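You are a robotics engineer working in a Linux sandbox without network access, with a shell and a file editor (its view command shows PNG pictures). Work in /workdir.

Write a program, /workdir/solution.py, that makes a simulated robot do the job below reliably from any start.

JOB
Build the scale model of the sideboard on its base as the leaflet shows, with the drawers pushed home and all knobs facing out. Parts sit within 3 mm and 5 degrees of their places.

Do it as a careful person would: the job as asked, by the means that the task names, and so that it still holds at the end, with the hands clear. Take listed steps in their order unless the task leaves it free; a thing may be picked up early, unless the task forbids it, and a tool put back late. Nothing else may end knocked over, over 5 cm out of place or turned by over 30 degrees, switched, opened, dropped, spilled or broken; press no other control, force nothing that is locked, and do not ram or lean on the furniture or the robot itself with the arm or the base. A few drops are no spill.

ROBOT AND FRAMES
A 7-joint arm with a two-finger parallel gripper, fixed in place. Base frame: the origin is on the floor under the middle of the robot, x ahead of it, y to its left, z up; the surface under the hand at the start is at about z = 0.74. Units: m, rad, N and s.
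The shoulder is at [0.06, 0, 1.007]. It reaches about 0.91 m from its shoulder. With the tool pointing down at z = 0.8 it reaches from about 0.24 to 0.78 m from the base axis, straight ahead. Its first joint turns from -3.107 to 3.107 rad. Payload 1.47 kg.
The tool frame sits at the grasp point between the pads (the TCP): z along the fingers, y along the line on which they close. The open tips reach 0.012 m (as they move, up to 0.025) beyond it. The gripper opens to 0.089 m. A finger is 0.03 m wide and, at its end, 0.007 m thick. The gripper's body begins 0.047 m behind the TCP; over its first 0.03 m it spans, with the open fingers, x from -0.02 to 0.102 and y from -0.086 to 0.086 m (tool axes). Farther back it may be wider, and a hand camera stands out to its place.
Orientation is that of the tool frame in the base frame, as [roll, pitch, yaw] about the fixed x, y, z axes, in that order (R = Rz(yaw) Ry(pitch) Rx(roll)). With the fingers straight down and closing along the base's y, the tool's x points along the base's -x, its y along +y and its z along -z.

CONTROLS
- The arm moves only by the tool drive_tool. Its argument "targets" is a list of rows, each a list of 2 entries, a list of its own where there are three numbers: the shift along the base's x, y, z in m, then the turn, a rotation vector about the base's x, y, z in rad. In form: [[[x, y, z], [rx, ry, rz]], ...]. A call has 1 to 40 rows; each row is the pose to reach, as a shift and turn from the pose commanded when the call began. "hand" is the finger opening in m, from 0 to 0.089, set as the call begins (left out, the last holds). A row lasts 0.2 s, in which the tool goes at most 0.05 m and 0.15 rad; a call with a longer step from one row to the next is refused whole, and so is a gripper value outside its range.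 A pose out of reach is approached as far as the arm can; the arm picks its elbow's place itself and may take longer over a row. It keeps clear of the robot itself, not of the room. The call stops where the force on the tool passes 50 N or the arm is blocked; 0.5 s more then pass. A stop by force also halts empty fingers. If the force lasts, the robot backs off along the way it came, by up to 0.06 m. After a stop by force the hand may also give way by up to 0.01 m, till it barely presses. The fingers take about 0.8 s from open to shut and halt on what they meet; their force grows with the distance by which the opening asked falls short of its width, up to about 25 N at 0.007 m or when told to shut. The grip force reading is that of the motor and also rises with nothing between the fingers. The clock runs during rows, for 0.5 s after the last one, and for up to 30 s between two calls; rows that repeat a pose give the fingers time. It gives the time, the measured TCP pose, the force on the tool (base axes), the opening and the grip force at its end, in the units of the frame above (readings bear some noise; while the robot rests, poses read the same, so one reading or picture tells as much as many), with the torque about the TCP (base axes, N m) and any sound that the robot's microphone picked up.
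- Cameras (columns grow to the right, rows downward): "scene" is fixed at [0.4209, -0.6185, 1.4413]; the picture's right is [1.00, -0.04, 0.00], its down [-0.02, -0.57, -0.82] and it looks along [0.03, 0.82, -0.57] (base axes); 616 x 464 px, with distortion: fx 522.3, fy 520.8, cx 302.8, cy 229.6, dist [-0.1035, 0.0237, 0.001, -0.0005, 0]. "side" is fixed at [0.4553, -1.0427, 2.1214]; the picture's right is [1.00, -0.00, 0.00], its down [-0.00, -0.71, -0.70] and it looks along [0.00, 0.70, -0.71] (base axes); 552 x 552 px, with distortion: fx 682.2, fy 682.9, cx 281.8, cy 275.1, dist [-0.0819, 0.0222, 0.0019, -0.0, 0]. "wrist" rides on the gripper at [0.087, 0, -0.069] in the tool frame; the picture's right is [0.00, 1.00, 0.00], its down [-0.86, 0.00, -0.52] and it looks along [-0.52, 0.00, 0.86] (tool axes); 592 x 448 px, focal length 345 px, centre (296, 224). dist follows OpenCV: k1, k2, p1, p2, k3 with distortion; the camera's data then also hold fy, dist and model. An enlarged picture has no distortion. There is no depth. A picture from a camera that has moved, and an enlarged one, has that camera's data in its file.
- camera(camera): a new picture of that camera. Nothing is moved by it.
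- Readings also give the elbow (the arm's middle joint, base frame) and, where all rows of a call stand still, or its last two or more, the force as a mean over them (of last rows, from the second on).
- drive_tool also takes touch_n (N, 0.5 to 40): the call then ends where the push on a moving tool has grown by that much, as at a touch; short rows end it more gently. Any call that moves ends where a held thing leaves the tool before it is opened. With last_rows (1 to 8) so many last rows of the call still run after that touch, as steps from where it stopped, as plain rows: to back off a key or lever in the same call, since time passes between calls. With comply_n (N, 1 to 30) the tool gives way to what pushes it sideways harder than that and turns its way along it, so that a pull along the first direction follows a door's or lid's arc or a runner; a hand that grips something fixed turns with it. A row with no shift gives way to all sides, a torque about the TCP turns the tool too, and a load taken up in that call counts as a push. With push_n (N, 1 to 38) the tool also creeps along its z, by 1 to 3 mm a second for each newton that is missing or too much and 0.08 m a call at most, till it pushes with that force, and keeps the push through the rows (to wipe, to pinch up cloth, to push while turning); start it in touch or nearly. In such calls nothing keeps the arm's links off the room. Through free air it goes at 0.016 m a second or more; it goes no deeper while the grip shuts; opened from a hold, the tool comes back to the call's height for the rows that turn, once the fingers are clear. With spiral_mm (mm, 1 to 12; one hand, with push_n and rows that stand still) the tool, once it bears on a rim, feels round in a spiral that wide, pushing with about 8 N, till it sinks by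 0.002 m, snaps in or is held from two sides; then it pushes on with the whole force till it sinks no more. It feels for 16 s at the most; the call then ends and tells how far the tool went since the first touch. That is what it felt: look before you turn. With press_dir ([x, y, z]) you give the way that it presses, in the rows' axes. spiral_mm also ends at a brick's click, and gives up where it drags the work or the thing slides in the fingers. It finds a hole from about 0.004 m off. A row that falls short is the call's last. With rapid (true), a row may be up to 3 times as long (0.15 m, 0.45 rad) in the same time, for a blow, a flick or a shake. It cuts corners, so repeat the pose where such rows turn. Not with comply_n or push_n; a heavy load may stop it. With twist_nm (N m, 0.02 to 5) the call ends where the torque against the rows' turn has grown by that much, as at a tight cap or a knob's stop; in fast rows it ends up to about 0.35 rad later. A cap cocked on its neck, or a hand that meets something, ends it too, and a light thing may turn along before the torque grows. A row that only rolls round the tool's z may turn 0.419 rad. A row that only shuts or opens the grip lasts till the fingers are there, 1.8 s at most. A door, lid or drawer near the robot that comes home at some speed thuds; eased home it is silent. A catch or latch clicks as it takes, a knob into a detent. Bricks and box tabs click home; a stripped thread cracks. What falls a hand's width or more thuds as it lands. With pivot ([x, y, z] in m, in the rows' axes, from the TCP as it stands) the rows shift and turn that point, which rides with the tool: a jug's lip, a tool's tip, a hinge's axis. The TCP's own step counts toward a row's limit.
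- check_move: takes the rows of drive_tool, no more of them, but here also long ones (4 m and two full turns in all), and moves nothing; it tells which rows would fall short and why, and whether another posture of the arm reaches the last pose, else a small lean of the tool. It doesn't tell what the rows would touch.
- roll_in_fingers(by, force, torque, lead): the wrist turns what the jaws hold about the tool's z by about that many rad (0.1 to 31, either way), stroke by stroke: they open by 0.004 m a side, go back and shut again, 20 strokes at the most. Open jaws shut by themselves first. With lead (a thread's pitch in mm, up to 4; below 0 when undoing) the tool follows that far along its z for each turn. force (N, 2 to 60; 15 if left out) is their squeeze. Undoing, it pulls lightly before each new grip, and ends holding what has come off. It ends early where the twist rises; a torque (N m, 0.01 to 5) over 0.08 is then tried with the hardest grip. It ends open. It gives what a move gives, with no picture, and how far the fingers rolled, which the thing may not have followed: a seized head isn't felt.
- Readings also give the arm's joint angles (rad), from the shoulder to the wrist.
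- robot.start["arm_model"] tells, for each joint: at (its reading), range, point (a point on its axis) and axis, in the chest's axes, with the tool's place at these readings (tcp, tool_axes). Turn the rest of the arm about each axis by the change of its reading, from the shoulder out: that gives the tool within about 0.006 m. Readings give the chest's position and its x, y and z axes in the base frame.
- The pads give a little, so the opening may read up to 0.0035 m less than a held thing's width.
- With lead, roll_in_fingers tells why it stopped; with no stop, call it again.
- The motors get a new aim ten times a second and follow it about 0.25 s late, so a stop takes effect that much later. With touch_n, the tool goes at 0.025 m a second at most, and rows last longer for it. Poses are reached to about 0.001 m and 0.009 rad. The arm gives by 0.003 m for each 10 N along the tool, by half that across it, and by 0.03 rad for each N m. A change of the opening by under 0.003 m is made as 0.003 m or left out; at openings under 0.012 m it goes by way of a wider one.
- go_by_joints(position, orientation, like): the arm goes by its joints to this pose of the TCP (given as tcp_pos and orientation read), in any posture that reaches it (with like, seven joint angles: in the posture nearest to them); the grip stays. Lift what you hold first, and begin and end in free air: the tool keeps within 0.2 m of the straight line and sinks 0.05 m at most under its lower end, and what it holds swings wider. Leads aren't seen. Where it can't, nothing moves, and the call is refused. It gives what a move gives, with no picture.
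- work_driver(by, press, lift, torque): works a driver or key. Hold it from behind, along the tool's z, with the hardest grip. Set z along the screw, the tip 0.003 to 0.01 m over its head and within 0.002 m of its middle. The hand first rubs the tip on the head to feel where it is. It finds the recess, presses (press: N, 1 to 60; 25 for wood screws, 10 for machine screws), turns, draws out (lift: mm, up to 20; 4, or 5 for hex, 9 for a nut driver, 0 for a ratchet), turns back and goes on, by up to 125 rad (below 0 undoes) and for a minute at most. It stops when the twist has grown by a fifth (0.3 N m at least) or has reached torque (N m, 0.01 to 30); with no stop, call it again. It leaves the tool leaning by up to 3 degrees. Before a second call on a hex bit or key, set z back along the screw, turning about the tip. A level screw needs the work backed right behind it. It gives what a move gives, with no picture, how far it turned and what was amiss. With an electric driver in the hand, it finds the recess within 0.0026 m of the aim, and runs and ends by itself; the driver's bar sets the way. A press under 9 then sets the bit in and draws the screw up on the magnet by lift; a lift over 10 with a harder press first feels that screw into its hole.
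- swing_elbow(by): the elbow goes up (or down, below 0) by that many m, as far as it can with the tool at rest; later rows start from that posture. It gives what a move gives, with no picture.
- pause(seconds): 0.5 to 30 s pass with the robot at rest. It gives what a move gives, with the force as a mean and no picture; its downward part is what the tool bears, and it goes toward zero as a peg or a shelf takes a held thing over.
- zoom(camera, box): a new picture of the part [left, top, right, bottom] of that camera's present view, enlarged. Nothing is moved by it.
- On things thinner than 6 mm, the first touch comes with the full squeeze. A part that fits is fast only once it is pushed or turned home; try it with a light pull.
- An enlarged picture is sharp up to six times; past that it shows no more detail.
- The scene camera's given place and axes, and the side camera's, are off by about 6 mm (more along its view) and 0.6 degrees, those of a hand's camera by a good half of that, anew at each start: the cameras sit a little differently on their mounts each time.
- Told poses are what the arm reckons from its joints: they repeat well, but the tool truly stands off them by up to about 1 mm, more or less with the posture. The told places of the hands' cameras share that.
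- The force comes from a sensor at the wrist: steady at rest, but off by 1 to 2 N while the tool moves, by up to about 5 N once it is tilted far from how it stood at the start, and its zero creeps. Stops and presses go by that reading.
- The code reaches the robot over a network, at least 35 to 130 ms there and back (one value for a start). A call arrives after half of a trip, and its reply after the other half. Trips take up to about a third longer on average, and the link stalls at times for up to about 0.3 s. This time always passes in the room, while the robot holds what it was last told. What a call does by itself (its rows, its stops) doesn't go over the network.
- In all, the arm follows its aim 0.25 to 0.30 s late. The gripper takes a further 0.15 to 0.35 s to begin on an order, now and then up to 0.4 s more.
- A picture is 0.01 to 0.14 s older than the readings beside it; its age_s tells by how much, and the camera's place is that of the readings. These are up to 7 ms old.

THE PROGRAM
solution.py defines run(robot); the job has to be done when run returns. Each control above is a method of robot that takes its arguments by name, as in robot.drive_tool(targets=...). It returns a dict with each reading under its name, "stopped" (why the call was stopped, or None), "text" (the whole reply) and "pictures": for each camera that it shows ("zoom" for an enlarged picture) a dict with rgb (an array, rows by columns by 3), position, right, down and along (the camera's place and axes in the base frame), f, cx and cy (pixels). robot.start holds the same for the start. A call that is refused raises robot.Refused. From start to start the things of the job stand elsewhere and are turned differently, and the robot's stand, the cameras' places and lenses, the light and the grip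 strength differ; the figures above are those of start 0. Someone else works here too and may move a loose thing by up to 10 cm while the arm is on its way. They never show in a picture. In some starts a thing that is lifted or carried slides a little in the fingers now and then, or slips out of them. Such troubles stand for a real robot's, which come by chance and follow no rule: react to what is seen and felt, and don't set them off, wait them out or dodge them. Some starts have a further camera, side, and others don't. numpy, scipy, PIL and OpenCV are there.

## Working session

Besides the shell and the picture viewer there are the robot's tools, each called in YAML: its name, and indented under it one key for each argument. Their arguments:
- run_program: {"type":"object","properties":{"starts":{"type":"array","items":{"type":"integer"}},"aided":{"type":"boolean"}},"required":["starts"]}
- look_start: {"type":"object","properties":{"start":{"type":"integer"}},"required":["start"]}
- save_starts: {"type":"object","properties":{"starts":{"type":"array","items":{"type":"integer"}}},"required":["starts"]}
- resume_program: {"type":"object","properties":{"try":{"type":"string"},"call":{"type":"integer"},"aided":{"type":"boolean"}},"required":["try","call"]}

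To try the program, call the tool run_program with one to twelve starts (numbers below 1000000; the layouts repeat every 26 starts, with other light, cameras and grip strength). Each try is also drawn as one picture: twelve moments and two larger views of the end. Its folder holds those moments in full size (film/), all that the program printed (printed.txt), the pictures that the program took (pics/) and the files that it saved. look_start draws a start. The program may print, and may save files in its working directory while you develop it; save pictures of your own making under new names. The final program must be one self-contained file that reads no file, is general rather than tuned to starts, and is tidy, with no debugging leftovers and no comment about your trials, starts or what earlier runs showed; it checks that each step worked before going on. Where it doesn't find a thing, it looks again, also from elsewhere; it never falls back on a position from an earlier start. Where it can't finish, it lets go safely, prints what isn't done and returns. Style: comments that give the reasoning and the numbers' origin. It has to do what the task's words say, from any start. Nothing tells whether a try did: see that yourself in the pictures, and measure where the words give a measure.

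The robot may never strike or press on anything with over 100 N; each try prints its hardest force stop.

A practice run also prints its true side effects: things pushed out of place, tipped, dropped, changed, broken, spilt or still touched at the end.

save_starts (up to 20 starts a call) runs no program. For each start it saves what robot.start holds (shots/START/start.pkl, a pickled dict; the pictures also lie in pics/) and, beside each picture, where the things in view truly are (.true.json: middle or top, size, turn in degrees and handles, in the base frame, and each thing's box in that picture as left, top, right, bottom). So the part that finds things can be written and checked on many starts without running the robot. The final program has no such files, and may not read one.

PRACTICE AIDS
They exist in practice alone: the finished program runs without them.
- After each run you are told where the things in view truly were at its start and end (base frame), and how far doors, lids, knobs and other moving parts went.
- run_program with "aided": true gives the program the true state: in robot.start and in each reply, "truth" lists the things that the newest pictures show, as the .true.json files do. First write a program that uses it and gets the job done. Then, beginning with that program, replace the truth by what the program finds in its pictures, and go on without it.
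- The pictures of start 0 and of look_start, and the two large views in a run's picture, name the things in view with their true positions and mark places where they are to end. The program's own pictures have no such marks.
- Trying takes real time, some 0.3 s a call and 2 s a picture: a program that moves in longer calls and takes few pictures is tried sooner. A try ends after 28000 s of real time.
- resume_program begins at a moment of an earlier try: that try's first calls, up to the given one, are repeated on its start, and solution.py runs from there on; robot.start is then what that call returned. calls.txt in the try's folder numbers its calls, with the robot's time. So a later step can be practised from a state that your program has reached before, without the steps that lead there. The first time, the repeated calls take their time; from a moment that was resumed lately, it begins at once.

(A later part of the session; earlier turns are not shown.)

```bash
cd /workdir; cat src/f_job.py
```

```text
# ---------------------------------------------------------------------------- planning

def way_out(tool):
    """The steepest way up that runs along the pads."""
    way = Z - tool[2, 1] * tool[:3, 1]
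    return way / np.linalg.norm(way)


def rolled(tool, side, degrees):
    """The wide open hand turned about the fingertip on one side, so that the other one goes down."""
    return turned(tool, apply(tool, (0, side * WIDEST / 2, tip_reach(WIDEST))), tool[:3, 0], -side * degrees)


class Move:
    """A part, the grasp on it, and the pose in which it is to be let go at a place."""

    def __init__(self, part, grasp, place, goal, cost, raising=None):
        self.part, self.grasp, self.place, self.goal, self.cost, self.raising = part, grasp, place, goal, cost, raising
        self.tool, self.opening, self.depth = grasp.tool, grasp.opening, grasp.depth
        if raising:
            self.tool, self.opening = inverse(part.frame) @ raising.start, raising.opening


class Raising:
    """How a lying board is taken by an edge that has room under it, with the tool steeper than the board by a swing.

    Shutting the fingers clamps it between the upper tip and the lower pad, whose tip is so far under the
    edge. As the tool goes on to the end, the board swings up about its opposite edge into the pose in frame.
    """

    def __init__(self, frame, grasp, swing, under):
        up, normal = frame[:3, :3] @ grasp.up, frame[:3, 1] * np.sign(frame[2, 1])
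        axis, edge = np.cross(up, normal), apply(frame, grasp.point) - 2 * normal
        gap = (under * np.sin(np.radians(swing)) + 4) / np.cos(np.radians(swing))
        level = shifted(frame @ grasp.tool, (grasp.depth - under) * up + gap / 2 * normal)
        self.start = turned(level, edge, axis, swing)
        self.frame = turned(frame, edge - grasp.lever * up, axis, swing)
        self.opening, self.end = gap + 7, self.frame @ grasp.tool


class Drag:
    """A part, the tool's pose on it as the fingertips bear on it, and the pose in which it is to come to rest.

    It may lag behind the fingers, and then rests at the pose in short.
    """

    opening, depth, raising = 0.0, 5.0, None

    def __init__(self, part, tool, end, short):
        self.part, self.tool, self.end, self.short = part, inverse(part.frame) @ tool, end, short


class Pull:
    """The tray, the grasp on its rail, and the shift that brings its shelves within reach."""

    def __init__(self, tray, grasp, shift):
        self.tray, self.grasp, self.shift = tray, grasp, shift


def toppled(part):
    """The part's pose once nothing props it up: on the bench, on the face that is lowest now."""
    # A door that lies on its knob stays as it is.
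    if part.solids().span(Z)[0] < TABLE + 1 and part.solids().span(Z)[1] < TABLE + 16 and part.kind is DOOR:
        return part.frame
    ups = np.r_[part.frame[:3, :3].T, -part.frame[:3, :3].T]
    up = ups[np.argmax(ups[:, 2] / np.tile(part.kind.size, 2))]
    turn = pose(turn=Rotation.align_vectors([Z], [up])[0].as_rotvec()) @ pose(turn=turn_of(part.frame))
    return pose(part.frame[:3, 3] * (1, 1, 0)) @ resting(part.kind.body, turn)


@contextlib.contextmanager
def supposing(frames):
    """Lets the planner see things at other poses for a while."""
    kept = {thing: thing.frame for thing in frames}
    try:
        for thing, frame in frames.items():
            thing.frame = frame
        yield
    finally:
        for thing, frame in kept.items():
            thing.frame = frame


class Planner:
    """Works out, without moving, how the hand can bring a part to its place."""

    def __init__(self, joints, bench):
        self.joints, self.bench, self.tried = joints, bench, []

    def doubt(self, tool):
        """A cost for coming back to where the hand has been for this part; three visits rule the spot out."""
        visits = sum(np.exp(-(distance(tool, other) / 30) ** 2 - (angle_between(tool, other) / 20) ** 2)
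                     for other in self.tried)
        return visits if visits < 2.2 else np.inf

    def crowding(self, tool, openings, obstacles, way=-Z, stroke=0.0):
        """0 if the hand is free to come here along the way and to leave upwards; it grows as room gets short."""
        # Leaning by more than about 65 degrees, the wrist would come down to the bench.
        if tool[2, 2] > -0.4 or min(map(self.joints.spare_reach, (tool, shifted(tool, -way * (stroke + 20))))) < 2:
            return np.inf
        body, least = sum((fingers(opening) for opening in openings), HAND_BODY), 5.0
        for shift in (0 * Z, 10 * way_out(tool), 25 * way_out(tool), -way * stroke / 2):
            least = body.at(shifted(tool, shift)).gap(obstacles, least)
            if least < 0.6:
                return np.inf
        return 0.3 * max(0.0, 3 - least) if self.joints.forearm(tool).gap(obstacles, 10.0) > 5 else np.inf

    def effort(self, tool, *surroundings):
        crowding = self.crowding(tool, *surroundings)
        return crowding if crowding == np.inf else crowding + self.joints.strain(tool)

    def effort_at(self, place, tool, grasp, obstacles):
        """The least effort of delivering to the place, and how far short of it the part is let go."""
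        for short in place.shorts:
            effort = self.effort(shifted(tool, -short * place.way), (grasp.width, grasp.release), obstacles,
                                 place.way, place.stroke - short)
            if effort < np.inf:
                break
        return effort, short

    def raising(self, part, grasp, obstacles):
        """The least effort of raising a board into the grasp, and the way to do it."""
        up, best = part.frame[:3, :3] @ grasp.up, (np.inf, None)
        # The edge may be up to 7 degrees below the opposite one, and 30 degrees off level.
        if (not grasp.lever or not -0.12 < up[2] < 0.95 or abs(np.cross(up, part.frame[:3, 1])[2]) > 0.5
                or apply(part.frame, grasp.point)[2] < TABLE + 9):
            return best
        # The clamp holds up to twice the pads' angle of friction, about 65 degrees. It draws the board in a little.
        for (cost, swing), share in itertools.product(((1.5, 20), (1.8, 35), (2.3, 48), (3.3, 58)), (0.75, 0.5)):
            way = Raising(part.frame, grasp, swing, share * grasp.depth)
            cost += 3 * (0.75 - share) + self.doubt(way.start)
            for tool, opening in ((way.start, way.opening), (way.end, grasp.width)):
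                if cost < best[0]:
                    cost += self.effort(tool, (opening,), obstacles)
            if cost < best[0] and part.kind.body.solids.at(way.frame).gap(obstacles) > -4:
                best = cost, way
        return best

    def direct(self, parts, places, limit=np.inf):
        """The easiest move of one of the parts to one of the places, or None."""
        best = None
        for part in parts if places else ():
            obstacles = self.bench.obstacles(part)
            for grasp in itertools.takewhile(lambda grasp: grasp.cost < limit, part.kind.grasps):
                tool = part.frame @ grasp.tool
                taking, raising = self.effort(tool, (grasp.width, grasp.opening), obstacles), None
                if taking == np.inf:
                    taking, raising = self.raising(part, grasp, obstacles)
                else:
                    taking += self.doubt(tool)
                for place, turn in itertools.product(places if taking < limit else (), part.kind.alike):
                    cost = grasp.cost + taking + place.cost
                    if cost < limit:
                        cost += self.effort_at(place, place.frame @ turn @ grasp.closed, grasp, obstacles)[0]
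                    if cost < limit:
                        best, limit = Move(part, grasp, place, place.frame @ turn, cost, raising), cost
        return best

    def cost_from(self, part, frame, places, limit):
        """What it would cost to move the part on to one of the places if it lay at this pose."""
        with supposing({part: frame}):
            move = self.direct([part], places, limit)
        return move.cost if move else np.inf

    def ledges(self, part):
        """Places on top of the racks at which a lying board's upper edge juts out by 22 mm."""
        places, racks = [], [holder for holder in self.bench.holders if holder.kind is not TRAY]
        faces = (0, 180) if part.kind is DOOR else (0,)
        for rack, turn in itertools.product(racks, (0, 90, 180, 270)):
            x, y, z = rack.shape.solids.at(spin(Z, turn)).corners().max((0, 1))
            for along, face in itertools.product((0, 50 - x, x - 50) if x > y else (0,), faces):
                frame = rack.frame @ spin(Z, turn) @ pose((along, y - 22.5, z + 2)) @ spin(Y, face) @ FACE_UP
                if part.shape.solids.at(frame).gap(self.bench.obstacles(part, rack)) > 5:
                    places.append(Place(part.kind, frame, -Z, 8, (0, 1.5, 3), rack, bare=True))
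        return places

    def spots(self, part):
        """Places where a part can be set down, in groups, the handiest first."""
        kind, groups = part.kind, []
        others = [other.frame for other in self.bench.parts if other is not part]
        for holder in self.bench.holders:
            spots = [holder.frame @ spot @ inverse(resting(holder.kind.kinds[0].shape)) for spot in holder.kind.spots]
            free = [spot for spot in spots if all(np.linalg.norm((spot - other)[:2, 3]) > 12 for other in others)]
            for rests in ([UPRIGHT] * (kind in holder.kind.kinds), holder.kind.sideways.get(kind, [])):
                groups.append([Place(kind, spot @ spin(Z, turn) @ resting(kind.shape, rest), -Z, 18, holder=holder)
                               for spot, turn, rest in itertools.product(free, (0, 180), rests)])
        # A plank only finds room along the bench.
        side = 0.8 * np.linalg.norm(kind.size) + 15
        patch, turns = ((390, 70), [0]) if kind is PLANK else ((side, side), range(0, 360, 45))
        bare = list(itertools.islice(self.bench.bare_spots(patch, part), 8))
        groups += [[Place(kind, spot @ spin(Z, turn) @ resting(kind.shape, rest), -Z, 8, (0, 5), bare=True)
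                    for spot, turn in itertools.product(bare, turns)] for rest in kind.rests]
        groups += [self.ledges(part)] if kind in BOARDS else []
        return sorted(filter(None, groups), key=lambda spots: spots[0].frame[2, 2] < 0.9)

    def stages(self, part, place):
        """Those of the spots from which the part can get on to the place, by way of the handier ones if need be."""
        goals = [place]
        for spots in self.spots(part):
            for spot in spots:
                spot.cost = 1 + self.cost_from(part, spot.frame, goals, 3.0 if spot.frame[2, 2] > 0.9 else 20.0)
            stages = [spot for spot in spots if spot.cost < np.inf]
            goals += stages
            yield stages

    def way_down(self, part, grasp, held, place):
        """The stage at which a part that is held so is best set down, and its pose there; or None."""
        obstacles = self.bench.obstacles(part)
        for stages in self.stages(part, place):
            options = [(stage, stage.frame @ turn) for stage in stages for turn in part.kind.alike]
            costs = [stage.cost + self.effort_at(stage, goal @ inverse(held), grasp, obstacles)[0]
                     for stage, goal in options]
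            if min(costs, default=np.inf) < np.inf:
                return options[np.argmin(costs)]
        return None

    def inward(self, frame):
        """The level direction from this pose towards the robot."""
        return spin(Z, heading(self.joints.shoulder - frame[:3, 3]))[:3, 0]

    def pull(self, parts, places):
        """The best pull of the tray after which one of the parts on it can go to one of the places, or None."""
        bench, tray, best, limit = self.bench, self.bench.holder_of(parts[0]), None, 20.0
        if not tray or tray.kind is not TRAY:
            return None
        load, places = bench.load_of(tray), [place for place in places if place.holder is not tray]
        parts = [part for part in parts if part.solids().span(Z)[0] > TABLE + 2]
        # Nothing may end 50 mm from where it stood; 38 mm leaves room for a later knock.
        for length, turn in itertools.product((38, 25), (0, -30, 30)):
            shift = (tray.home - tray.frame)[:3, 3] + length * apply(spin(Z, turn), self.inward(tray.home))
            change = pose(shift * (1, 1, 0))

            def effort(grasp):
                tool, openings = tray.frame @ grasp.tool, (grasp.opening,)
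                return (grasp.cost + self.doubt(tool) + self.effort(tool, openings, bench.obstacles())
                        + self.effort(change @ tool, openings, bench.obstacles(*load)))

            if solids_of(load).at(change).gap(solids_of(bench.things(*load))) > 5:
                grasp = min(RAIL_GRASPS, key=effort)
                cost = effort(grasp)
                with supposing({thing: change @ thing.frame for thing in load}):
                    move = self.direct(parts, places, limit - cost)
                if move:
                    best, limit = Pull(tray, grasp, change[:3, 3]), cost + move.cost
        return best

    def drag_to(self, part, end, *over):
        """The straight drag, over these things, to this pose of rest; or None if something is in the way."""
        others, shift = solids_of(self.bench.things(part, *over)), (end - part.frame)[:3, 3] * (1, 1, 0)
        room, path = min(part.solids().gap(others) - 1.0, 4.0), line(part.frame, shifted(part.frame, shift), 10.0)
        if (part.shape.solids.at(end).gap(others) <= 0 or self.bench.inside(end[:3, 3]) <= 25
                or any(part.shape.solids.at(at).gap(others, 5.0) <= room for at in path)):
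            return None
        # Where the hand cannot get at its middle, it is pulled by a point 7 mm inside its leading edge.
        # Pressing there also tips it up onto what it leans on. A long drag may fall 10 mm short.
        way = shift / np.linalg.norm(shift)
        ahead = way @ end[:3, :3]
        leading = apply(part.frame, ahead / np.abs(2 * ahead / part.kind.size).max() - 7 * ahead)
        changes = [pose(share * shift) for share in (0.25, 0.5, 0.75, 1)]
        for point in [leading] if over else [part.frame[:3, 3], leading]:
            tool = self.press_on(part, point, -Z, changes)
            if tool is not None:
                return Drag(part, tool, end, end if over else shifted(end, -10 * way))
        return None

    def drags(self, part, places):
        """The drags that are open to the part: along the bench, or to one of these places on a rail that bears it."""
        holder, flat, drags = self.bench.holder_of(part), toppled(part), []
        ways = [self.inward(part.frame)] + [(guide.frame @ spin(Z, angle))[:3, 0] for angle in range(0, 360, 45)
                                            for guide in filter(None, (self.bench.base, holder))]
< truncated lines 271-558 >
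...thing.
            arm.feel(shifted(tool, shift), 10.0)
            for thing in bench.load_of(tray):
                thing.frame = shifted(thing.frame, (arm.aim - tool)[:3, 3])
        arm.grip(grasp.opening)
        arm.go(shifted(arm.aim, 25 * Z))
        bench.follow_holder([bench.look_at(tray.frame[:3, 3], 300)], tray)

    def slide_in(self, way, length, slack, force, tries):
        """Feels along the way by a length, giving way to chamfers; gives whether less than the slack is left."""
        arm, unloaded = self.arm, self.arm.force
        goal = shifted(arm.aim, length * way)
        for _ in range(tries):
            left = arm.feel(goal, force)
            print(f"  left {left - slack:.1f} short {((arm.force - unloaded) @ self.bench.base.frame[:3, :3]).round(1)}")  # DEV
            if left < slack:
                return True
            # Pressed 2 mm further, about 5 N, a chamfer pushes towards the opening.
            stop = arm.aim
            arm.follow([shifted(stop, min(left, 2.0) * way)] * 2)
            push = arm.force - unloaded
            aside = push - (push @ way) * way
            print(f"  left {left - slack:.1f} push {(push @ self.bench.base.frame[:3, :3]).round(1)}")  # DEV
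            if np.linalg.norm(aside) < 0.4 and -push @ way > 1.5:
                break
            nudge = 0.5 * aside / max(np.linalg.norm(aside), 0.7)
            goal = shifted(goal, nudge)
            arm.go(shifted(stop, nudge - way) if -push @ way > 1.0 else shifted(arm.aim, nudge))
        return False

    def insert(self, place, short):
        """From 3 mm before the stroke, goes in till the part is so much short of home; gives whether it got there."""
        arm, length, unloaded = self.arm, 3 + place.stroke - short, self.arm.force
        if place.stroke > 40:
            # A part that lands on a corner turns in the fingers at about 3 N and drags the loose wall's top
            # aside; after 6 mm of that the shelf falls. So the first 3.5 mm are a gentle move of their own.
            if not self.slide_in(place.way, 6.5, 0.3, 2.5, 3) or (unloaded - arm.force) @ place.way > 1.3:
                return False
            length -= 6.5
        # The walls would tip if a drawer were pushed far beyond home.
        beyond = 0.0 if short else 2.0 if place.lift.any() else 3.5
        return self.slide_in(place.way, length + beyond, place.slack + beyond, 5.0, 4)

    def put(self, place, goal):
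        """Brings the held part along the place's way, by touch, and lets it go."""
        arm, part, obstacles = self.arm, self.part, self.bench.obstacles(self.part)

        def before(shift, gap):
            return shifted(shift @ goal @ inverse(self.held), place.lift - (place.stroke + gap) * place.way)

        def let_go_at():
            effort, short = self.planner.effort_at(place, goal @ inverse(self.held), self.grasp, obstacles)
            if effort == np.inf:
                raise Trouble(f"the {part.kind.name} has slid too far in the fingers")
            return short

        let_go_at()
        arm.travel(before(np.eye(4), 25), obstacles, part.shape.solids.at(self.held))
        start, short = before(self.look_in_hand(place), 4), let_go_at()
        # The clearances are 0.4 mm a side, so tries 0.7 mm apart cannot pass over the opening.
        across = [0.7 * axis for axis in goal[:3, :3].T if abs(axis @ place.way) < 0.5]
        leading = goal[:3, :3].T @ place.way * part.kind.size / 2
        nearest_first = sorted(itertools.product(range(-3, 4), repeat=2), key=np.linalg.norm)
        for offset in np.dot([(0, 0), *nearest_first[:25]], across):
            for _ in range(3):
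                if arm.go(start, rest=4):
                    raise Trouble(f"the {part.kind.name} touched something")
                start, short = before(self.look_in_hand(place), 4), let_go_at()
                if distance(start, arm.at) < 2.0 and angle_between(start, arm.at) < 0.4:
                    break
            # Any turn brings a new error with it. So what is left of one stays, and the leading face is aimed.
            miss = apply(start @ self.held, leading) - apply(arm.at @ self.held, leading)
            start = shifted(arm.aim, (arm.at - arm.aim)[:3, 3] + miss) if angle_between(start, arm.at) < 0.7 else start
            arm.go(shifted(start, place.way + offset))
            if self.insert(place, short):
                self.release(goal if place.cost else shifted(goal, -short * place.way))
                return
        raise Trouble(f"the {part.kind.name} does not go in")

    def release(self, frame):
        arm = self.arm
        arm.grip(np.clip(arm.opening + 5, self.grasp.release, WIDEST))
        if self.grasp.width == WIDEST:
            # It stays wedged in the open fingers. Rolling the outer one down past the rack's rim gives 1 mm of play.
            tips, obstacles = fingers(WIDEST), self.bench.obstacles(self.part)
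            side = max((-1, 1), key=lambda side: tips.at(shifted(rolled(arm.aim, side, 11), 4 * Z)).gap(obstacles))
            arm.follow([rolled(arm.aim, side, angle) for angle in (*range(12), 11)], touch_n=10.0)
        self.part.frame, self.part = frame, None
        arm.go(shifted(arm.aim, (self.grasp.depth + 6) * way_out(arm.aim)), 15.0)

    def carry_out(self, step, place):
        """Does a step on the way to the place."""
        part = step.part
        tool, planner = part.frame @ step.tool, self.planner
        # The way of raising is worked out anew, for the pose that has just been measured.
        raising = step.raising and planner.raising(part, step.grasp, self.bench.obstacles(part))[1]
        if isinstance(step, Drag):
            self.drag(part, tool, step.end)
            return
        if step.raising:
            if not raising:
                return
            self.raise_board(part, raising)
        self.pick(part, step.grasp, place)
        self.put(step.place, step.goal)

    def push_home(self, part, place):
        """Pushes the part where it stands proudest, with shut fingertips; gives whether it felt home."""
        arm, kind = self.arm, part.kind
        # A drawer is pushed by its knob, with the step in the finger's back below it.
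        # The others are pushed on top: in the middle, or at an end that is up.
        points = [(0, -46, -10.5)] if kind is DRAWER else [kind.size * (x, 0, 0.5) for x in (0, -0.35, 0.35)]
        proud = place.proud(part.frame, points)
        point = points[proud.argmax() if np.ptp(proud) > 2 else 0]
        back = -(proud.max() + 6) * place.way
        with supposing(part, place.frame):
            home = self.planner.press_on(part, apply(place.frame, point), place.way, [pose(back / 2), pose(back)])
        if home is None:
            raise Trouble(f"the fingers cannot get at the {kind.name}")
        arm.travel(shifted(home, back), self.bench.obstacles(), opening=0.0)
        unloaded = arm.force
        left = arm.feel(shifted(home, 2 * place.way), 4.0) - 2
        touched = left > -2 or (unloaded - arm.force) @ place.way > 1.5
        print(f"  pushed {left:.1f} {touched}")  # DEV
        for aside in (1.5, -1.5, 3, -3) if kind is DRAWER else ():
            if 1.5 < left < 8:
                # Its body has 2 mm of play, so its front can catch on a wall's edge. The tips take it aside.
                goal = shifted(home, aside * place.frame[:3, 0])
                arm.go(shifted(arm.aim, 1.2 * place.way))
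                arm.go(shifted(goal, (1.2 - left) * place.way), 0.7)
                left = arm.feel(shifted(goal, 2 * place.way), 4.0) - 2
                print(f"  aside {aside} {left:.1f}")  # DEV
        if left > 1.5 and kind is PLANK:
            # It rests on the tenons. Turns 1 mm apart cannot pass over their 1.2 mm chamfers.
            spiral = [spin(Z, 360 * radius)[:3, 0] * radius for radius in np.linspace(0.5, 3.5, 36)]
            arm.rub([shifted(arm.aim, shift) for shift in spiral], 5.0)
            left = (home - arm.at)[:3, 3] @ place.way
            print(f"  rubbed {left:.1f}")  # DEV
        arm.go(shifted(home, back), 15.0)
        return touched and left < 1.5

    def seat(self, part, place):
        """Sees that a part at its place is home, and pushes it if it is not."""
        def proud():
            return place.proud(part.frame, part.shape.points).max()

        for _ in range(3):
            felt_home = proud() > 1.0 and self.push_home(part, place)
            self.look_at_seat(part, place)
            # The pictures tell the depth to about 1.5 mm; a touch is surer.
            if proud() < (4.0 if felt_home else 2.2):
                part.frame, part.seated = place.frame, True
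                return
        raise Trouble(f"the {part.kind.name} does not go home")

    def set_down(self, place=None):
        """Gets the held part out of the hand; gives whether it now stands at a known spot.

        Given the place that it is bound for, a spot is chosen from which it can get there.
        """
        arm, part = self.arm, self.part
        inside = place and place.contains(arm.at @ self.held)
        stuck = inside and arm.feel(shifted(arm.aim, -place.way * place.stroke), 8.0) > 5
        if not stuck:
            # From another spot the next try is not the same as the one that failed.
            stage = place and self.holding() and self.planner.way_down(part, self.grasp, self.held, place)
            for spot, goal in filter(None, (stage, (self.origin, self.origin.frame))):
                with contextlib.suppress(Trouble):
                    if self.holding():
                        self.put(spot, goal)
                        return True
            # It goes in nowhere, so it is lowered onto whatever is at the spot that it came from.
            # If it is not held as it was, it may hang lower by as much as the grasp was deep.
            hanging = pose(self.grasp.depth * Z * (not self.holding())) @ self.held
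            with contextlib.suppress(Trouble):
                if self.loaded():
                    arm.travel(shifted(self.origin.frame @ self.grasp.tool, 50 * Z), self.bench.obstacles(part),
                               part.shape.solids.at(self.held) + part.shape.solids.at(hanging))
            if self.loaded():
                arm.feel(shifted(arm.aim, (TABLE - 3 - part.shape.solids.at(arm.aim @ self.held).span(Z)[0]) * Z))
        if self.loaded():
            self.release(arm.at @ self.held)
        return False

    def recover(self, part, place):
        """Frees the hand and finds out where the part is now."""
        arm = self.arm
        if self.loaded() and self.set_down(place):
            return
        spot = (arm.at @ self.held if self.part else part.frame)[:3, 3]
        self.part = None
        arm.go(arm.joints.within_reach(shifted(arm.aim, 40 * way_out(arm.aim))), 15.0)
        self.bench.find_again(part, spot)
        if not self.bench.review():
            raise Trouble("a part that was seated has gone")

    def choose(self, place):
        """The next step towards filling the place. Strayed parts come first: they may lean on their fellows."""
        body = place.kind.body.solids
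        way_in = body.at(place.frame) + body.at(shifted(place.frame, -place.stroke * place.way))
        in_the_way = [part for part in self.bench.parts if not part.seated and part.solids().gap(way_in) < -2]
        parts = [part for part in self.bench.at_hand(place.kind) if in_the_way in ([], [part])]
        for group in [[part] for part in parts if part.strayed] + [[part for part in parts if not part.strayed]]:
            step = group and self.planner.next_step(group, place)
            if step:
                return step
        return None

    def fill(self, place):
        """Brings a part home to the place, and begins anew from wherever a mishap leaves it."""
        part = max(self.bench.at_hand(place.kind), key=lambda part: place.holds(part.frame))
        tried_seating, troubles = False, []
        stuck = f"no {place.kind.name} can be taken so that it goes in its place"
        for _ in range(20):
            try:
                inside = place.holds(part.frame)
                tried_seating = inside and not tried_seating
                if tried_seating:
                    self.seat(part, place)
                    self.planner.tried.clear()
                    return
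                step = self.planner.next_step([part], place) if inside else self.choose(place)
                if not step:
                    raise Trouble(stuck)
                if isinstance(step, Pull):
                    self.pull(step.tray, step.grasp, step.shift)
                    continue
                part = step.part
                self.planner.tried.append(part.frame @ step.tool)
                if self.come_over(step):
                    self.carry_out(step, place)
            except Trouble as trouble:
                print(f"Trying again: {trouble}.")
                troubles.append(str(trouble))
                self.recover(part, place)
                if troubles.count(stuck) > 1 or troubles.count(troubles[-1]) > 4:
                    raise
        raise Trouble(f"the {place.kind.name} could not be brought home")

    def unfilled(self, steps):
        """The places of these steps that have no part yet."""
        places = [place.at(self.bench.base.frame) for step in steps for place in step]
        seated = [part for part in self.bench.parts if part.seated]
        return [place for place in places if not any(place.holds(part.frame) for part in seated)]

    def build(self):
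        """Does the steps in their order, and reviews the model after each."""
        for count in range(1, len(STEPS) + 1):
            # The order within a step is free, and taking the other parts may free one that has fallen among them.
            for _ in range(3):
                for place in self.unfilled(STEPS[:count]):
                    try:
                        self.fill(place)
                    except Trouble as trouble:
                        print(f"Leaving this place for now: {trouble}.")
                self.bench.review()
                if not self.unfilled(STEPS[:count]):
                    break
            else:
                raise Trouble(f"step {count + 1} of the leaflet cannot be finished")


def run(robot):
    arm = Arm(robot)
    bench = Bench(arm)
    builder = Builder(arm, bench)
    try:
        arm.unfold()
        bench.survey()
        builder.build()
    except (Trouble, robot.Refused) as trouble:
        missing = [place.kind.name for place in builder.unfilled(STEPS)] if bench.base else ["all parts"]
        print(f"Stopped: {trouble}. Not in place: {', '.join(missing)}.")
        with contextlib.suppress(Trouble, robot.Refused):
            if builder.loaded():
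                builder.set_down()
    else:
        print("The sideboard is built.")
    with contextlib.suppress(Trouble, robot.Refused):
        arm.rise(TABLE + 300)
```

```bash
cd /workdir; sed -n 268,562p src/f_job.py
```

```text
        holder, flat, drags = self.bench.holder_of(part), toppled(part), []
        ways = [self.inward(part.frame)] + [(guide.frame @ spin(Z, angle))[:3, 0] for angle in range(0, 360, 45)
                                            for guide in filter(None, (self.bench.base, holder))]
        if holder and holder.kind is TRAY:
            # On its way across, it would tip in between the rails and take the tray along.
            outward = holder.frame[:3, 1] * np.sign(apply(inverse(holder.frame), part.frame[:3, 3])[1])
            ways = [way for way in ways if way @ outward > -0.05]
            face, top = part.frame[:3, 2] * np.sign(part.frame[2, 2]), part.solids().span(Z)[1]
            for spot in {tuple(place.frame[:3, 3]) for place in places if place.holder is holder}:
                shift = (spot - part.frame[:3, 3]) * (1, 1, 0)
                if 3 < np.linalg.norm(shift) < 70 and face @ shift < 1 and top > spot[2] + 2:
                    drags.append(self.drag_to(part, shifted(flat, spot - flat[:3, 3]), holder))
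        drags += [self.drag_to(part, shifted(flat, length * way))
                  for length, way in itertools.product((30, 45, 65, 90, 120, 160), ways)]
        return filter(None, drags)

    def drag(self, parts, places):
        """The best drag of one of the parts to where it can go straight to one of the places, or None.

        Failing that, it is the best one after which a second drag, towards the robot, gets it there.
        """
        drags, best, limit = [drag for part in parts for drag in self.drags(part, places)], None, 20.0
        for further in (0, 65, 120):
            for drag in drags:
                part, last, cost = drag.part, drag, distance(drag.end, drag.part.frame) / 25
                if further and cost < limit:
                    with supposing({part: drag.short}):
                        last = self.drag_to(part, shifted(toppled(part), further * self.inward(part.frame)))
                if last and cost < limit:
                    cost += self.cost_from(part, last.short, places, limit - cost)
                    best, limit = (drag, cost) if cost < limit else (best, limit)
            if best:
                break
        return best

    def press_on(self, part, point, way, changes):
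        """The easiest pose in which the shut fingertips, coming along the way towards the point, meet
        the part, and from which the hand is free to make the changes of pose; or None."""
        obstacles, best, limit = self.bench.obstacles(part).grown(1.5), None, np.inf
        leans, turns = (0, -15, 15, -30, 30, -45, 45), (0, 90, 180, 270, 45, 135, 225, 315)
        for lean, turn, axis in itertools.product(leans, turns, (X, Y)):
            cost = abs(lean) / 20 + (axis is Y) + turn % 90 / 45
            if cost >= limit:
                continue
            tool = spin(Z, heading(part.frame[:3, 0]) + turn) @ spin(X, 180) @ spin(axis, lean)
            corners = fingers(0.0).at(tool).corners().reshape(-1, 3)
            tip = corners[corners[:, 2] < corners[:, 2].min() + 0.5].mean(0)
            tool = touching(shifted(tool, point - tip), way, part.solids())
            cost += self.doubt(tool)
            for change in [np.eye(4), *changes]:
                if cost < limit:
                    cost += self.effort(change @ tool, (0.0,), obstacles)
            if cost < limit:
                best, limit = tool, cost
        return best

    def next_step(self, parts, place):
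        """A move to the place, or else a move, a pull or a drag that leads towards one; None if there is none.

        The hand turns a part by a quarter turn at most, so one that has fallen over may take several moves.
        """
        goals, step = [place], self.direct(parts, [place])
        for stages in self.stages(parts[0], place) if step is None else ():
            goals += stages
            step = self.direct(parts, stages)
            if step:
                break
        return step or self.pull(parts, goals) or self.drag(parts, goals)


# ---------------------------------------------------------------------------- the job

class Builder:
    """Picks parts up and puts them in their places."""

    def __init__(self, arm, bench):
        self.arm, self.bench, self.planner = arm, bench, Planner(arm.joints, bench)
        # The part in the hand, the grasp on it, its pose in the tool frame and where it came from.
        self.part = self.grasp = self.held = self.origin = None

    def loaded(self):
        """Whether something keeps the fingers from closing as far as they were told to."""
        return self.part is not None and self.arm.opening > self.grasp.squeeze + 1.5

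    def holding(self):
        """Whether the fingers have the part where they were meant to have it."""
        return self.loaded() and abs(self.arm.opening - self.grasp.width) < 2.0

    # ------------------------------------------------------------------------ seeing

    def look_round(self, part, place, frame):
        """Views of the part, at about this pose, and its place; also the hand's error against the place.

        The arm's own idea of its pose is off by up to 1 mm, differently in each posture, and the
        fixed cameras' by as much. So each view is first shifted to agree with the things round
        the place. The fixed cameras matter: the hand's camera sees a pinched board edge on.
        """
        points = (part.shape.solids.at(frame) + part.shape.solids.at(place.frame)).corners()
        guides = [place.holder] if place.holder else [self.bench.base] + [
            wall for wall in self.bench.parts if wall.seated and wall.kind in (END, DIVIDER)]
        guide = Shape.joined([(thing.shape, inverse(place.frame) @ thing.frame) for thing in guides])
        blockers = self.bench.obstacles(part, *guides) + part.shape.solids.at(frame)
        views, errors = [self.arm.look(points)] + self.bench.watch(points), []
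        for view in views:
            fit = refine([view], guide, place.frame, leeway(1, 1, 0.3, 0.03, 0.03, 0.15), blockers)
            if place.holder and fit.score < 0.8:
                # A holder is loose, and gives way by some mm when a board is raised against it.
                moved = locate([view], guide, place.frame, leeway(10, 10, 0, 0, 0, 4),
                               leeway(2, 2, 0.3, 0.03, 0.03, 1), blockers)
                fit = moved if moved.score > fit.score + 0.1 else fit
            errors.append(place.frame @ inverse(fit.frame) if fit.score > 0.6 else np.eye(4))
            view.told = errors[-1] @ view.told
        views[0].robot = views[0].robot.at(errors[0])
        return views, errors[0]

    def other_way(self, views, part, fit):
        """The turn by which a part that has fallen is another way round than in the fit, and the better fit; or Nones.

        What tells its ways round apart may have been hidden while it lay. Chance gives a wrong way
        up to 10 more evidence, so a lead of 12 is asked for.
        """
        best, lead = (None, None), max(fit.evidence, 20) + 12
        for turn in part.kind.mistakes() if part.strayed else ():
            other = refine(views, part.shape, fit.frame @ turn, leeway(3, 3, 3, 2, 2, 2), self.bench.obstacles(part),
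                           reaches=(5, 2, 1, 0.6))
            if other.evidence > lead and angle_between(part.kind.nearest(turn, UPRIGHT), UPRIGHT) > 1:
                best, lead = (turn, other), other.evidence
        return best

    def look_in_hand(self, place):
        """Measures how the part sits between the pads; gives the shift of the place, as the arm reckons."""
        part = self.part
        if not self.holding():
            raise Trouble(f"the {part.kind.name} has slipped in the fingers")
        views, error = self.look_round(part, place, self.arm.at @ self.held)
        tool, others = error @ self.arm.at, self.bench.obstacles(part)
        pivot = tool @ pose((tip_reach(self.grasp.width) - self.grasp.depth / 2) * Z)
        spread = leeway(1.0, 0.7, 1.0, 0.7, 1.0, 0.7)
        fit = refine(views, part.shape, tool @ self.held, spread, others, pivot)
        # Flat between the pads, it can only slide along them and turn about their normal.
        # Pinched at a slant, it may also skew.
        flat = inverse(self.grasp.flat)
        searches = [(self.held, leeway(10, 0, 10, 0, 15, 0), 1.0), (self.held, leeway(6, 0, 6, 12, 8, 8), 2.0),
                    (flat, leeway(10, 0, 10, 0, 15, 0), 1.0), (flat, leeway(26, 0, 26, 0, 60, 0), 2.0)]
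        for held, spans, step in searches:
            if spans is searches[0][1] or fit.score < 0.7:
                slid = locate(views, part.shape, tool @ held, spans, step * spread, others, pivot, step)
                # A wide search finds a few edges by chance, at a pose in which the others are hidden.
                fit = slid if slid.score > fit.score + 0.03 * step ** 2 and (step == 1.0 or slid.evidence > 12) else fit
        turn, other = self.other_way(views, part, fit)
        if other:
            self.held, self.origin.frame = inverse(tool) @ other.frame, self.origin.frame @ turn
            raise Trouble(f"the {part.kind.name} is another way round than it seemed")
        if fit.score < 0.55:
            raise Trouble(f"the {part.kind.name} does not sit in the hand as it should")
        self.held = inverse(tool) @ fit.frame
        return inverse(error)

    def come_over(self, step):
        """Goes over the step's part and measures it from there; gives whether it lies as was planned for."""
        arm, part, before = self.arm, step.part, step.part.frame
        tool = before @ step.tool
        hover = arm.joints.within_reach(shifted(tool, (step.depth + 35) * way_out(tool)))
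        stations = [hover]
        if part.kind is PLANK and abs(before[2, 0]) < 0.5:
            # Its ends are out of sight from the middle.
            stations.insert(0, arm.joints.within_reach(shifted(hover, 150 * hover[:3, 0] * (1, 1, 0) + 70 * Z)))
        views = []
        for station in stations:
            arm.travel(station, self.bench.obstacles(), opening=step.opening)
            views.append(arm.look(part.solids().corners()))
        # One view tells height and tilt less well than they are known, so at first these are held.
        fit = Fit(before)
        for span, turn, slack, grid in ((6, 4, 1, 1.0), (6, 4, 3, 1.0), (20, 15, 2, 2.0)):
            if fit.score < 0.8:
                spread = leeway(2, 2, 0.4 * slack, 0.5 * slack, 0.5 * slack, 1.5)
                found = locate(views, part.shape, before, leeway(span, span, 0, 0, 0, turn), spread,
                               self.bench.obstacles(part), step=grid)
                fit = found if found.score > fit.score + 0.05 else fit
        if fit.score < 0.7:
            raise Trouble(f"the {part.kind.name} is not where it was")
        part.frame = levelled(part.kind, fit.frame)
        return distance(part.frame, before) < 4 and angle_between(part.frame, before) < 3

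    def look_at_seat(self, part, place):
        """Measures a part that has been let go at its place; if the hand hides it, also from the front."""
        arm, views, along = self.arm, [], np.abs(place.way @ place.frame[:3, :3])
        arm.go(arm.joints.within_reach(shifted(arm.aim, 30 * Z)), hand=max(arm.opening, 50.0) / 1000)
        for rolls in (None, (135, -135), (-135, 135)):
            if rolls:
                self.bench.move_to_view(place.frame[:3, 3], 260, rolls=(*rolls, 90, -90, 0), slants=(31, 15))
            views += self.look_round(part, place, place.frame)[0]
            fit = locate(views, part.shape, place.frame, leeway(*(2 + 11 * along), 0, 1.2, 0),
                         leeway(*(1 + along), 1, 1, 1), self.bench.obstacles(part), place.frame)
            print(f"  seated: {apply(inverse(place.frame), fit.frame[:3, 3]).round(1)} {angle_between(fit.frame, place.frame):.1f} {fit.score:.2f}/{fit.shown:.0f} proud {place.proud(fit.frame, part.shape.points).max():.1f}")  # DEV
            if fit.score > 0.7 and fit.shown > 45 and not part.strayed:
                break
        other = self.other_way(views, part, fit)[1]
        if other:
            part.frame = other.frame
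            raise Trouble(f"the {part.kind.name} is the wrong way round")
        if fit.score < 0.6 or not place.holds(fit.frame):
            raise Trouble(f"the {part.kind.name} is not in its place")
        part.frame = fit.frame

    # ------------------------------------------------------------------------ handling

    def raise_board(self, part, raising):
        """Clamps the edge of a lying board and swings it up."""
        arm, start = self.arm, raising.start
        arm.grip(raising.opening)
        if arm.go(shifted(start, 20 * way_out(start))) or arm.feel(start) > 1.5:
            raise Trouble(f"the fingers met something on their way to the {part.kind.name}")
        arm.grip(0.0)
        if arm.go(raising.end, 5.0):
            raise Trouble(f"the {part.kind.name} cannot be raised")
        part.frame = raising.frame

    def straddle(self, tool):
        """Brings the fingers, from above, round a board that is as wide as they open; gives the pose they reach.

        One finger goes down beside its edge first and pushes it along by 2 mm. That puts the other
        edge just where the second finger comes down, which its chamfer then lets pass.
        """
        arm, side, down = self.arm, tool[:3, 1], tool[:3, 2]
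        ahead = shifted(rolled(tool, 1, -5), 3 * side)
        arm.go(shifted(ahead, -10 * down))
        tool = shifted(tool, (1.6 - arm.feel(shifted(ahead, 2 * down), 3.0)) * down - 2 * side)
        righting = [rolled(tool, 1, angle) for angle in (-5, -4, -3, -2, -1, 0, 0)]
        arm.follow(line(arm.aim, righting[0], 1.5) + righting)
        return tool

    def pick(self, part, grasp, place):
        """Takes the part and lifts it free; from inside the place, it is drawn out the way it went in."""
        arm = self.arm
        tool = part.frame @ grasp.tool
        there = distance(arm.aim, tool) < 1
        stopped = not there and arm.go(shifted(tool, (grasp.depth + 5) * way_out(tool)))
        if grasp.width == WIDEST and not stopped:
            tool, there = self.straddle(tool), True
        floor = fingers(grasp.width + 5).at(shifted(tool, -2.5 * Z)).gap(self.bench.obstacles()) < 0
        if floor and grasp.depth < 6 and not stopped:
            # The tips ride over a thin edge's chamfer unless they are pressed down beside it.
            arm.grip(min(grasp.width + 5, WIDEST))
            arm.feel(shifted(tool, -4 * Z), 3.0)
            arm.rub([arm.aim] * 3, 11.0)
        elif stopped or not there and arm.feel(tool) > 1.0:
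            raise Trouble(f"the fingers met something on their way to the {part.kind.name}")
        arm.grip(grasp.squeeze)
        self.part, self.grasp, self.held, start = part, grasp, inverse(grasp.closed), arm.aim
        if not self.holding():
            self.release(part.frame)
            raise Trouble(f"the fingers did not close on the {part.kind.name}")
        if place.contains(part.frame):
            stuck = arm.feel(shifted(tool, -(place.stroke + 5) * place.way), 8.0)
        else:
            holder = self.bench.holder_of(part)
            self.origin = Place(part.kind, part.frame, -Z, 18, holder=holder, bare=not holder)
            stuck = arm.go(shifted(tool, 20 * Z), 10.0)
        arm.aim = arm.at
        if stuck or not self.holding():
            # It may have slid till the pads met a thinner spot; then it is lowered before they open.
            if self.loaded() and not stuck:
                arm.feel(start)
            self.release(arm.at @ self.held if stuck else part.frame)
            raise Trouble(f"the {part.kind.name} did not come along")

    def drag(self, part, tool, end):
        """Slides the part along under the fingertips, whose rubber grips better than what it lies on."""
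        arm = self.arm
        arm.go(shifted(tool, 6 * Z))
        # An edge that stands up gives way before it bears.
        arm.feel(shifted(tool, -12 * Z), 4.0)
        arm.rub(line(arm.aim, shifted(arm.aim, (end - part.frame)[:3, 3] * (1, 1, 0)), 5.0), 6.0)
        part.frame = end
        arm.go(shifted(arm.aim, 25 * Z))

    def pull(self, tray, grasp, shift):
        """Slides the tray by its rail, if it still stands as was planned for, and measures it afterwards."""
        arm, bench, planned = self.arm, self.bench, tray.frame
        bench.follow_holder([bench.look_at(planned[:3, 3], 300)], tray)
        if distance(tray.frame, planned) > 4:
            return
        tool = tray.frame @ grasp.tool
        self.planner.tried.append(tool)
        arm.travel(arm.joints.within_reach(shifted(tool, 45 * Z)), bench.obstacles(), opening=grasp.opening)
        if arm.go(shifted(tool, (grasp.depth + 5) * Z)) or arm.feel(tool) > 1.0:
            raise Trouble("the fingers met something on their way to the tray")
        arm.grip(grasp.squeeze)
        if abs(arm.opening - grasp.width) < 2.0:
            # It slides at about 2 N; 10 N means that it has run into something.
            arm.feel(shifted(tool, shift), 10.0)
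            for thing in bench.load_of(tray):
                thing.frame = shifted(thing.frame, (arm.aim - tool)[:3, 3])
        arm.grip(grasp.opening)
```

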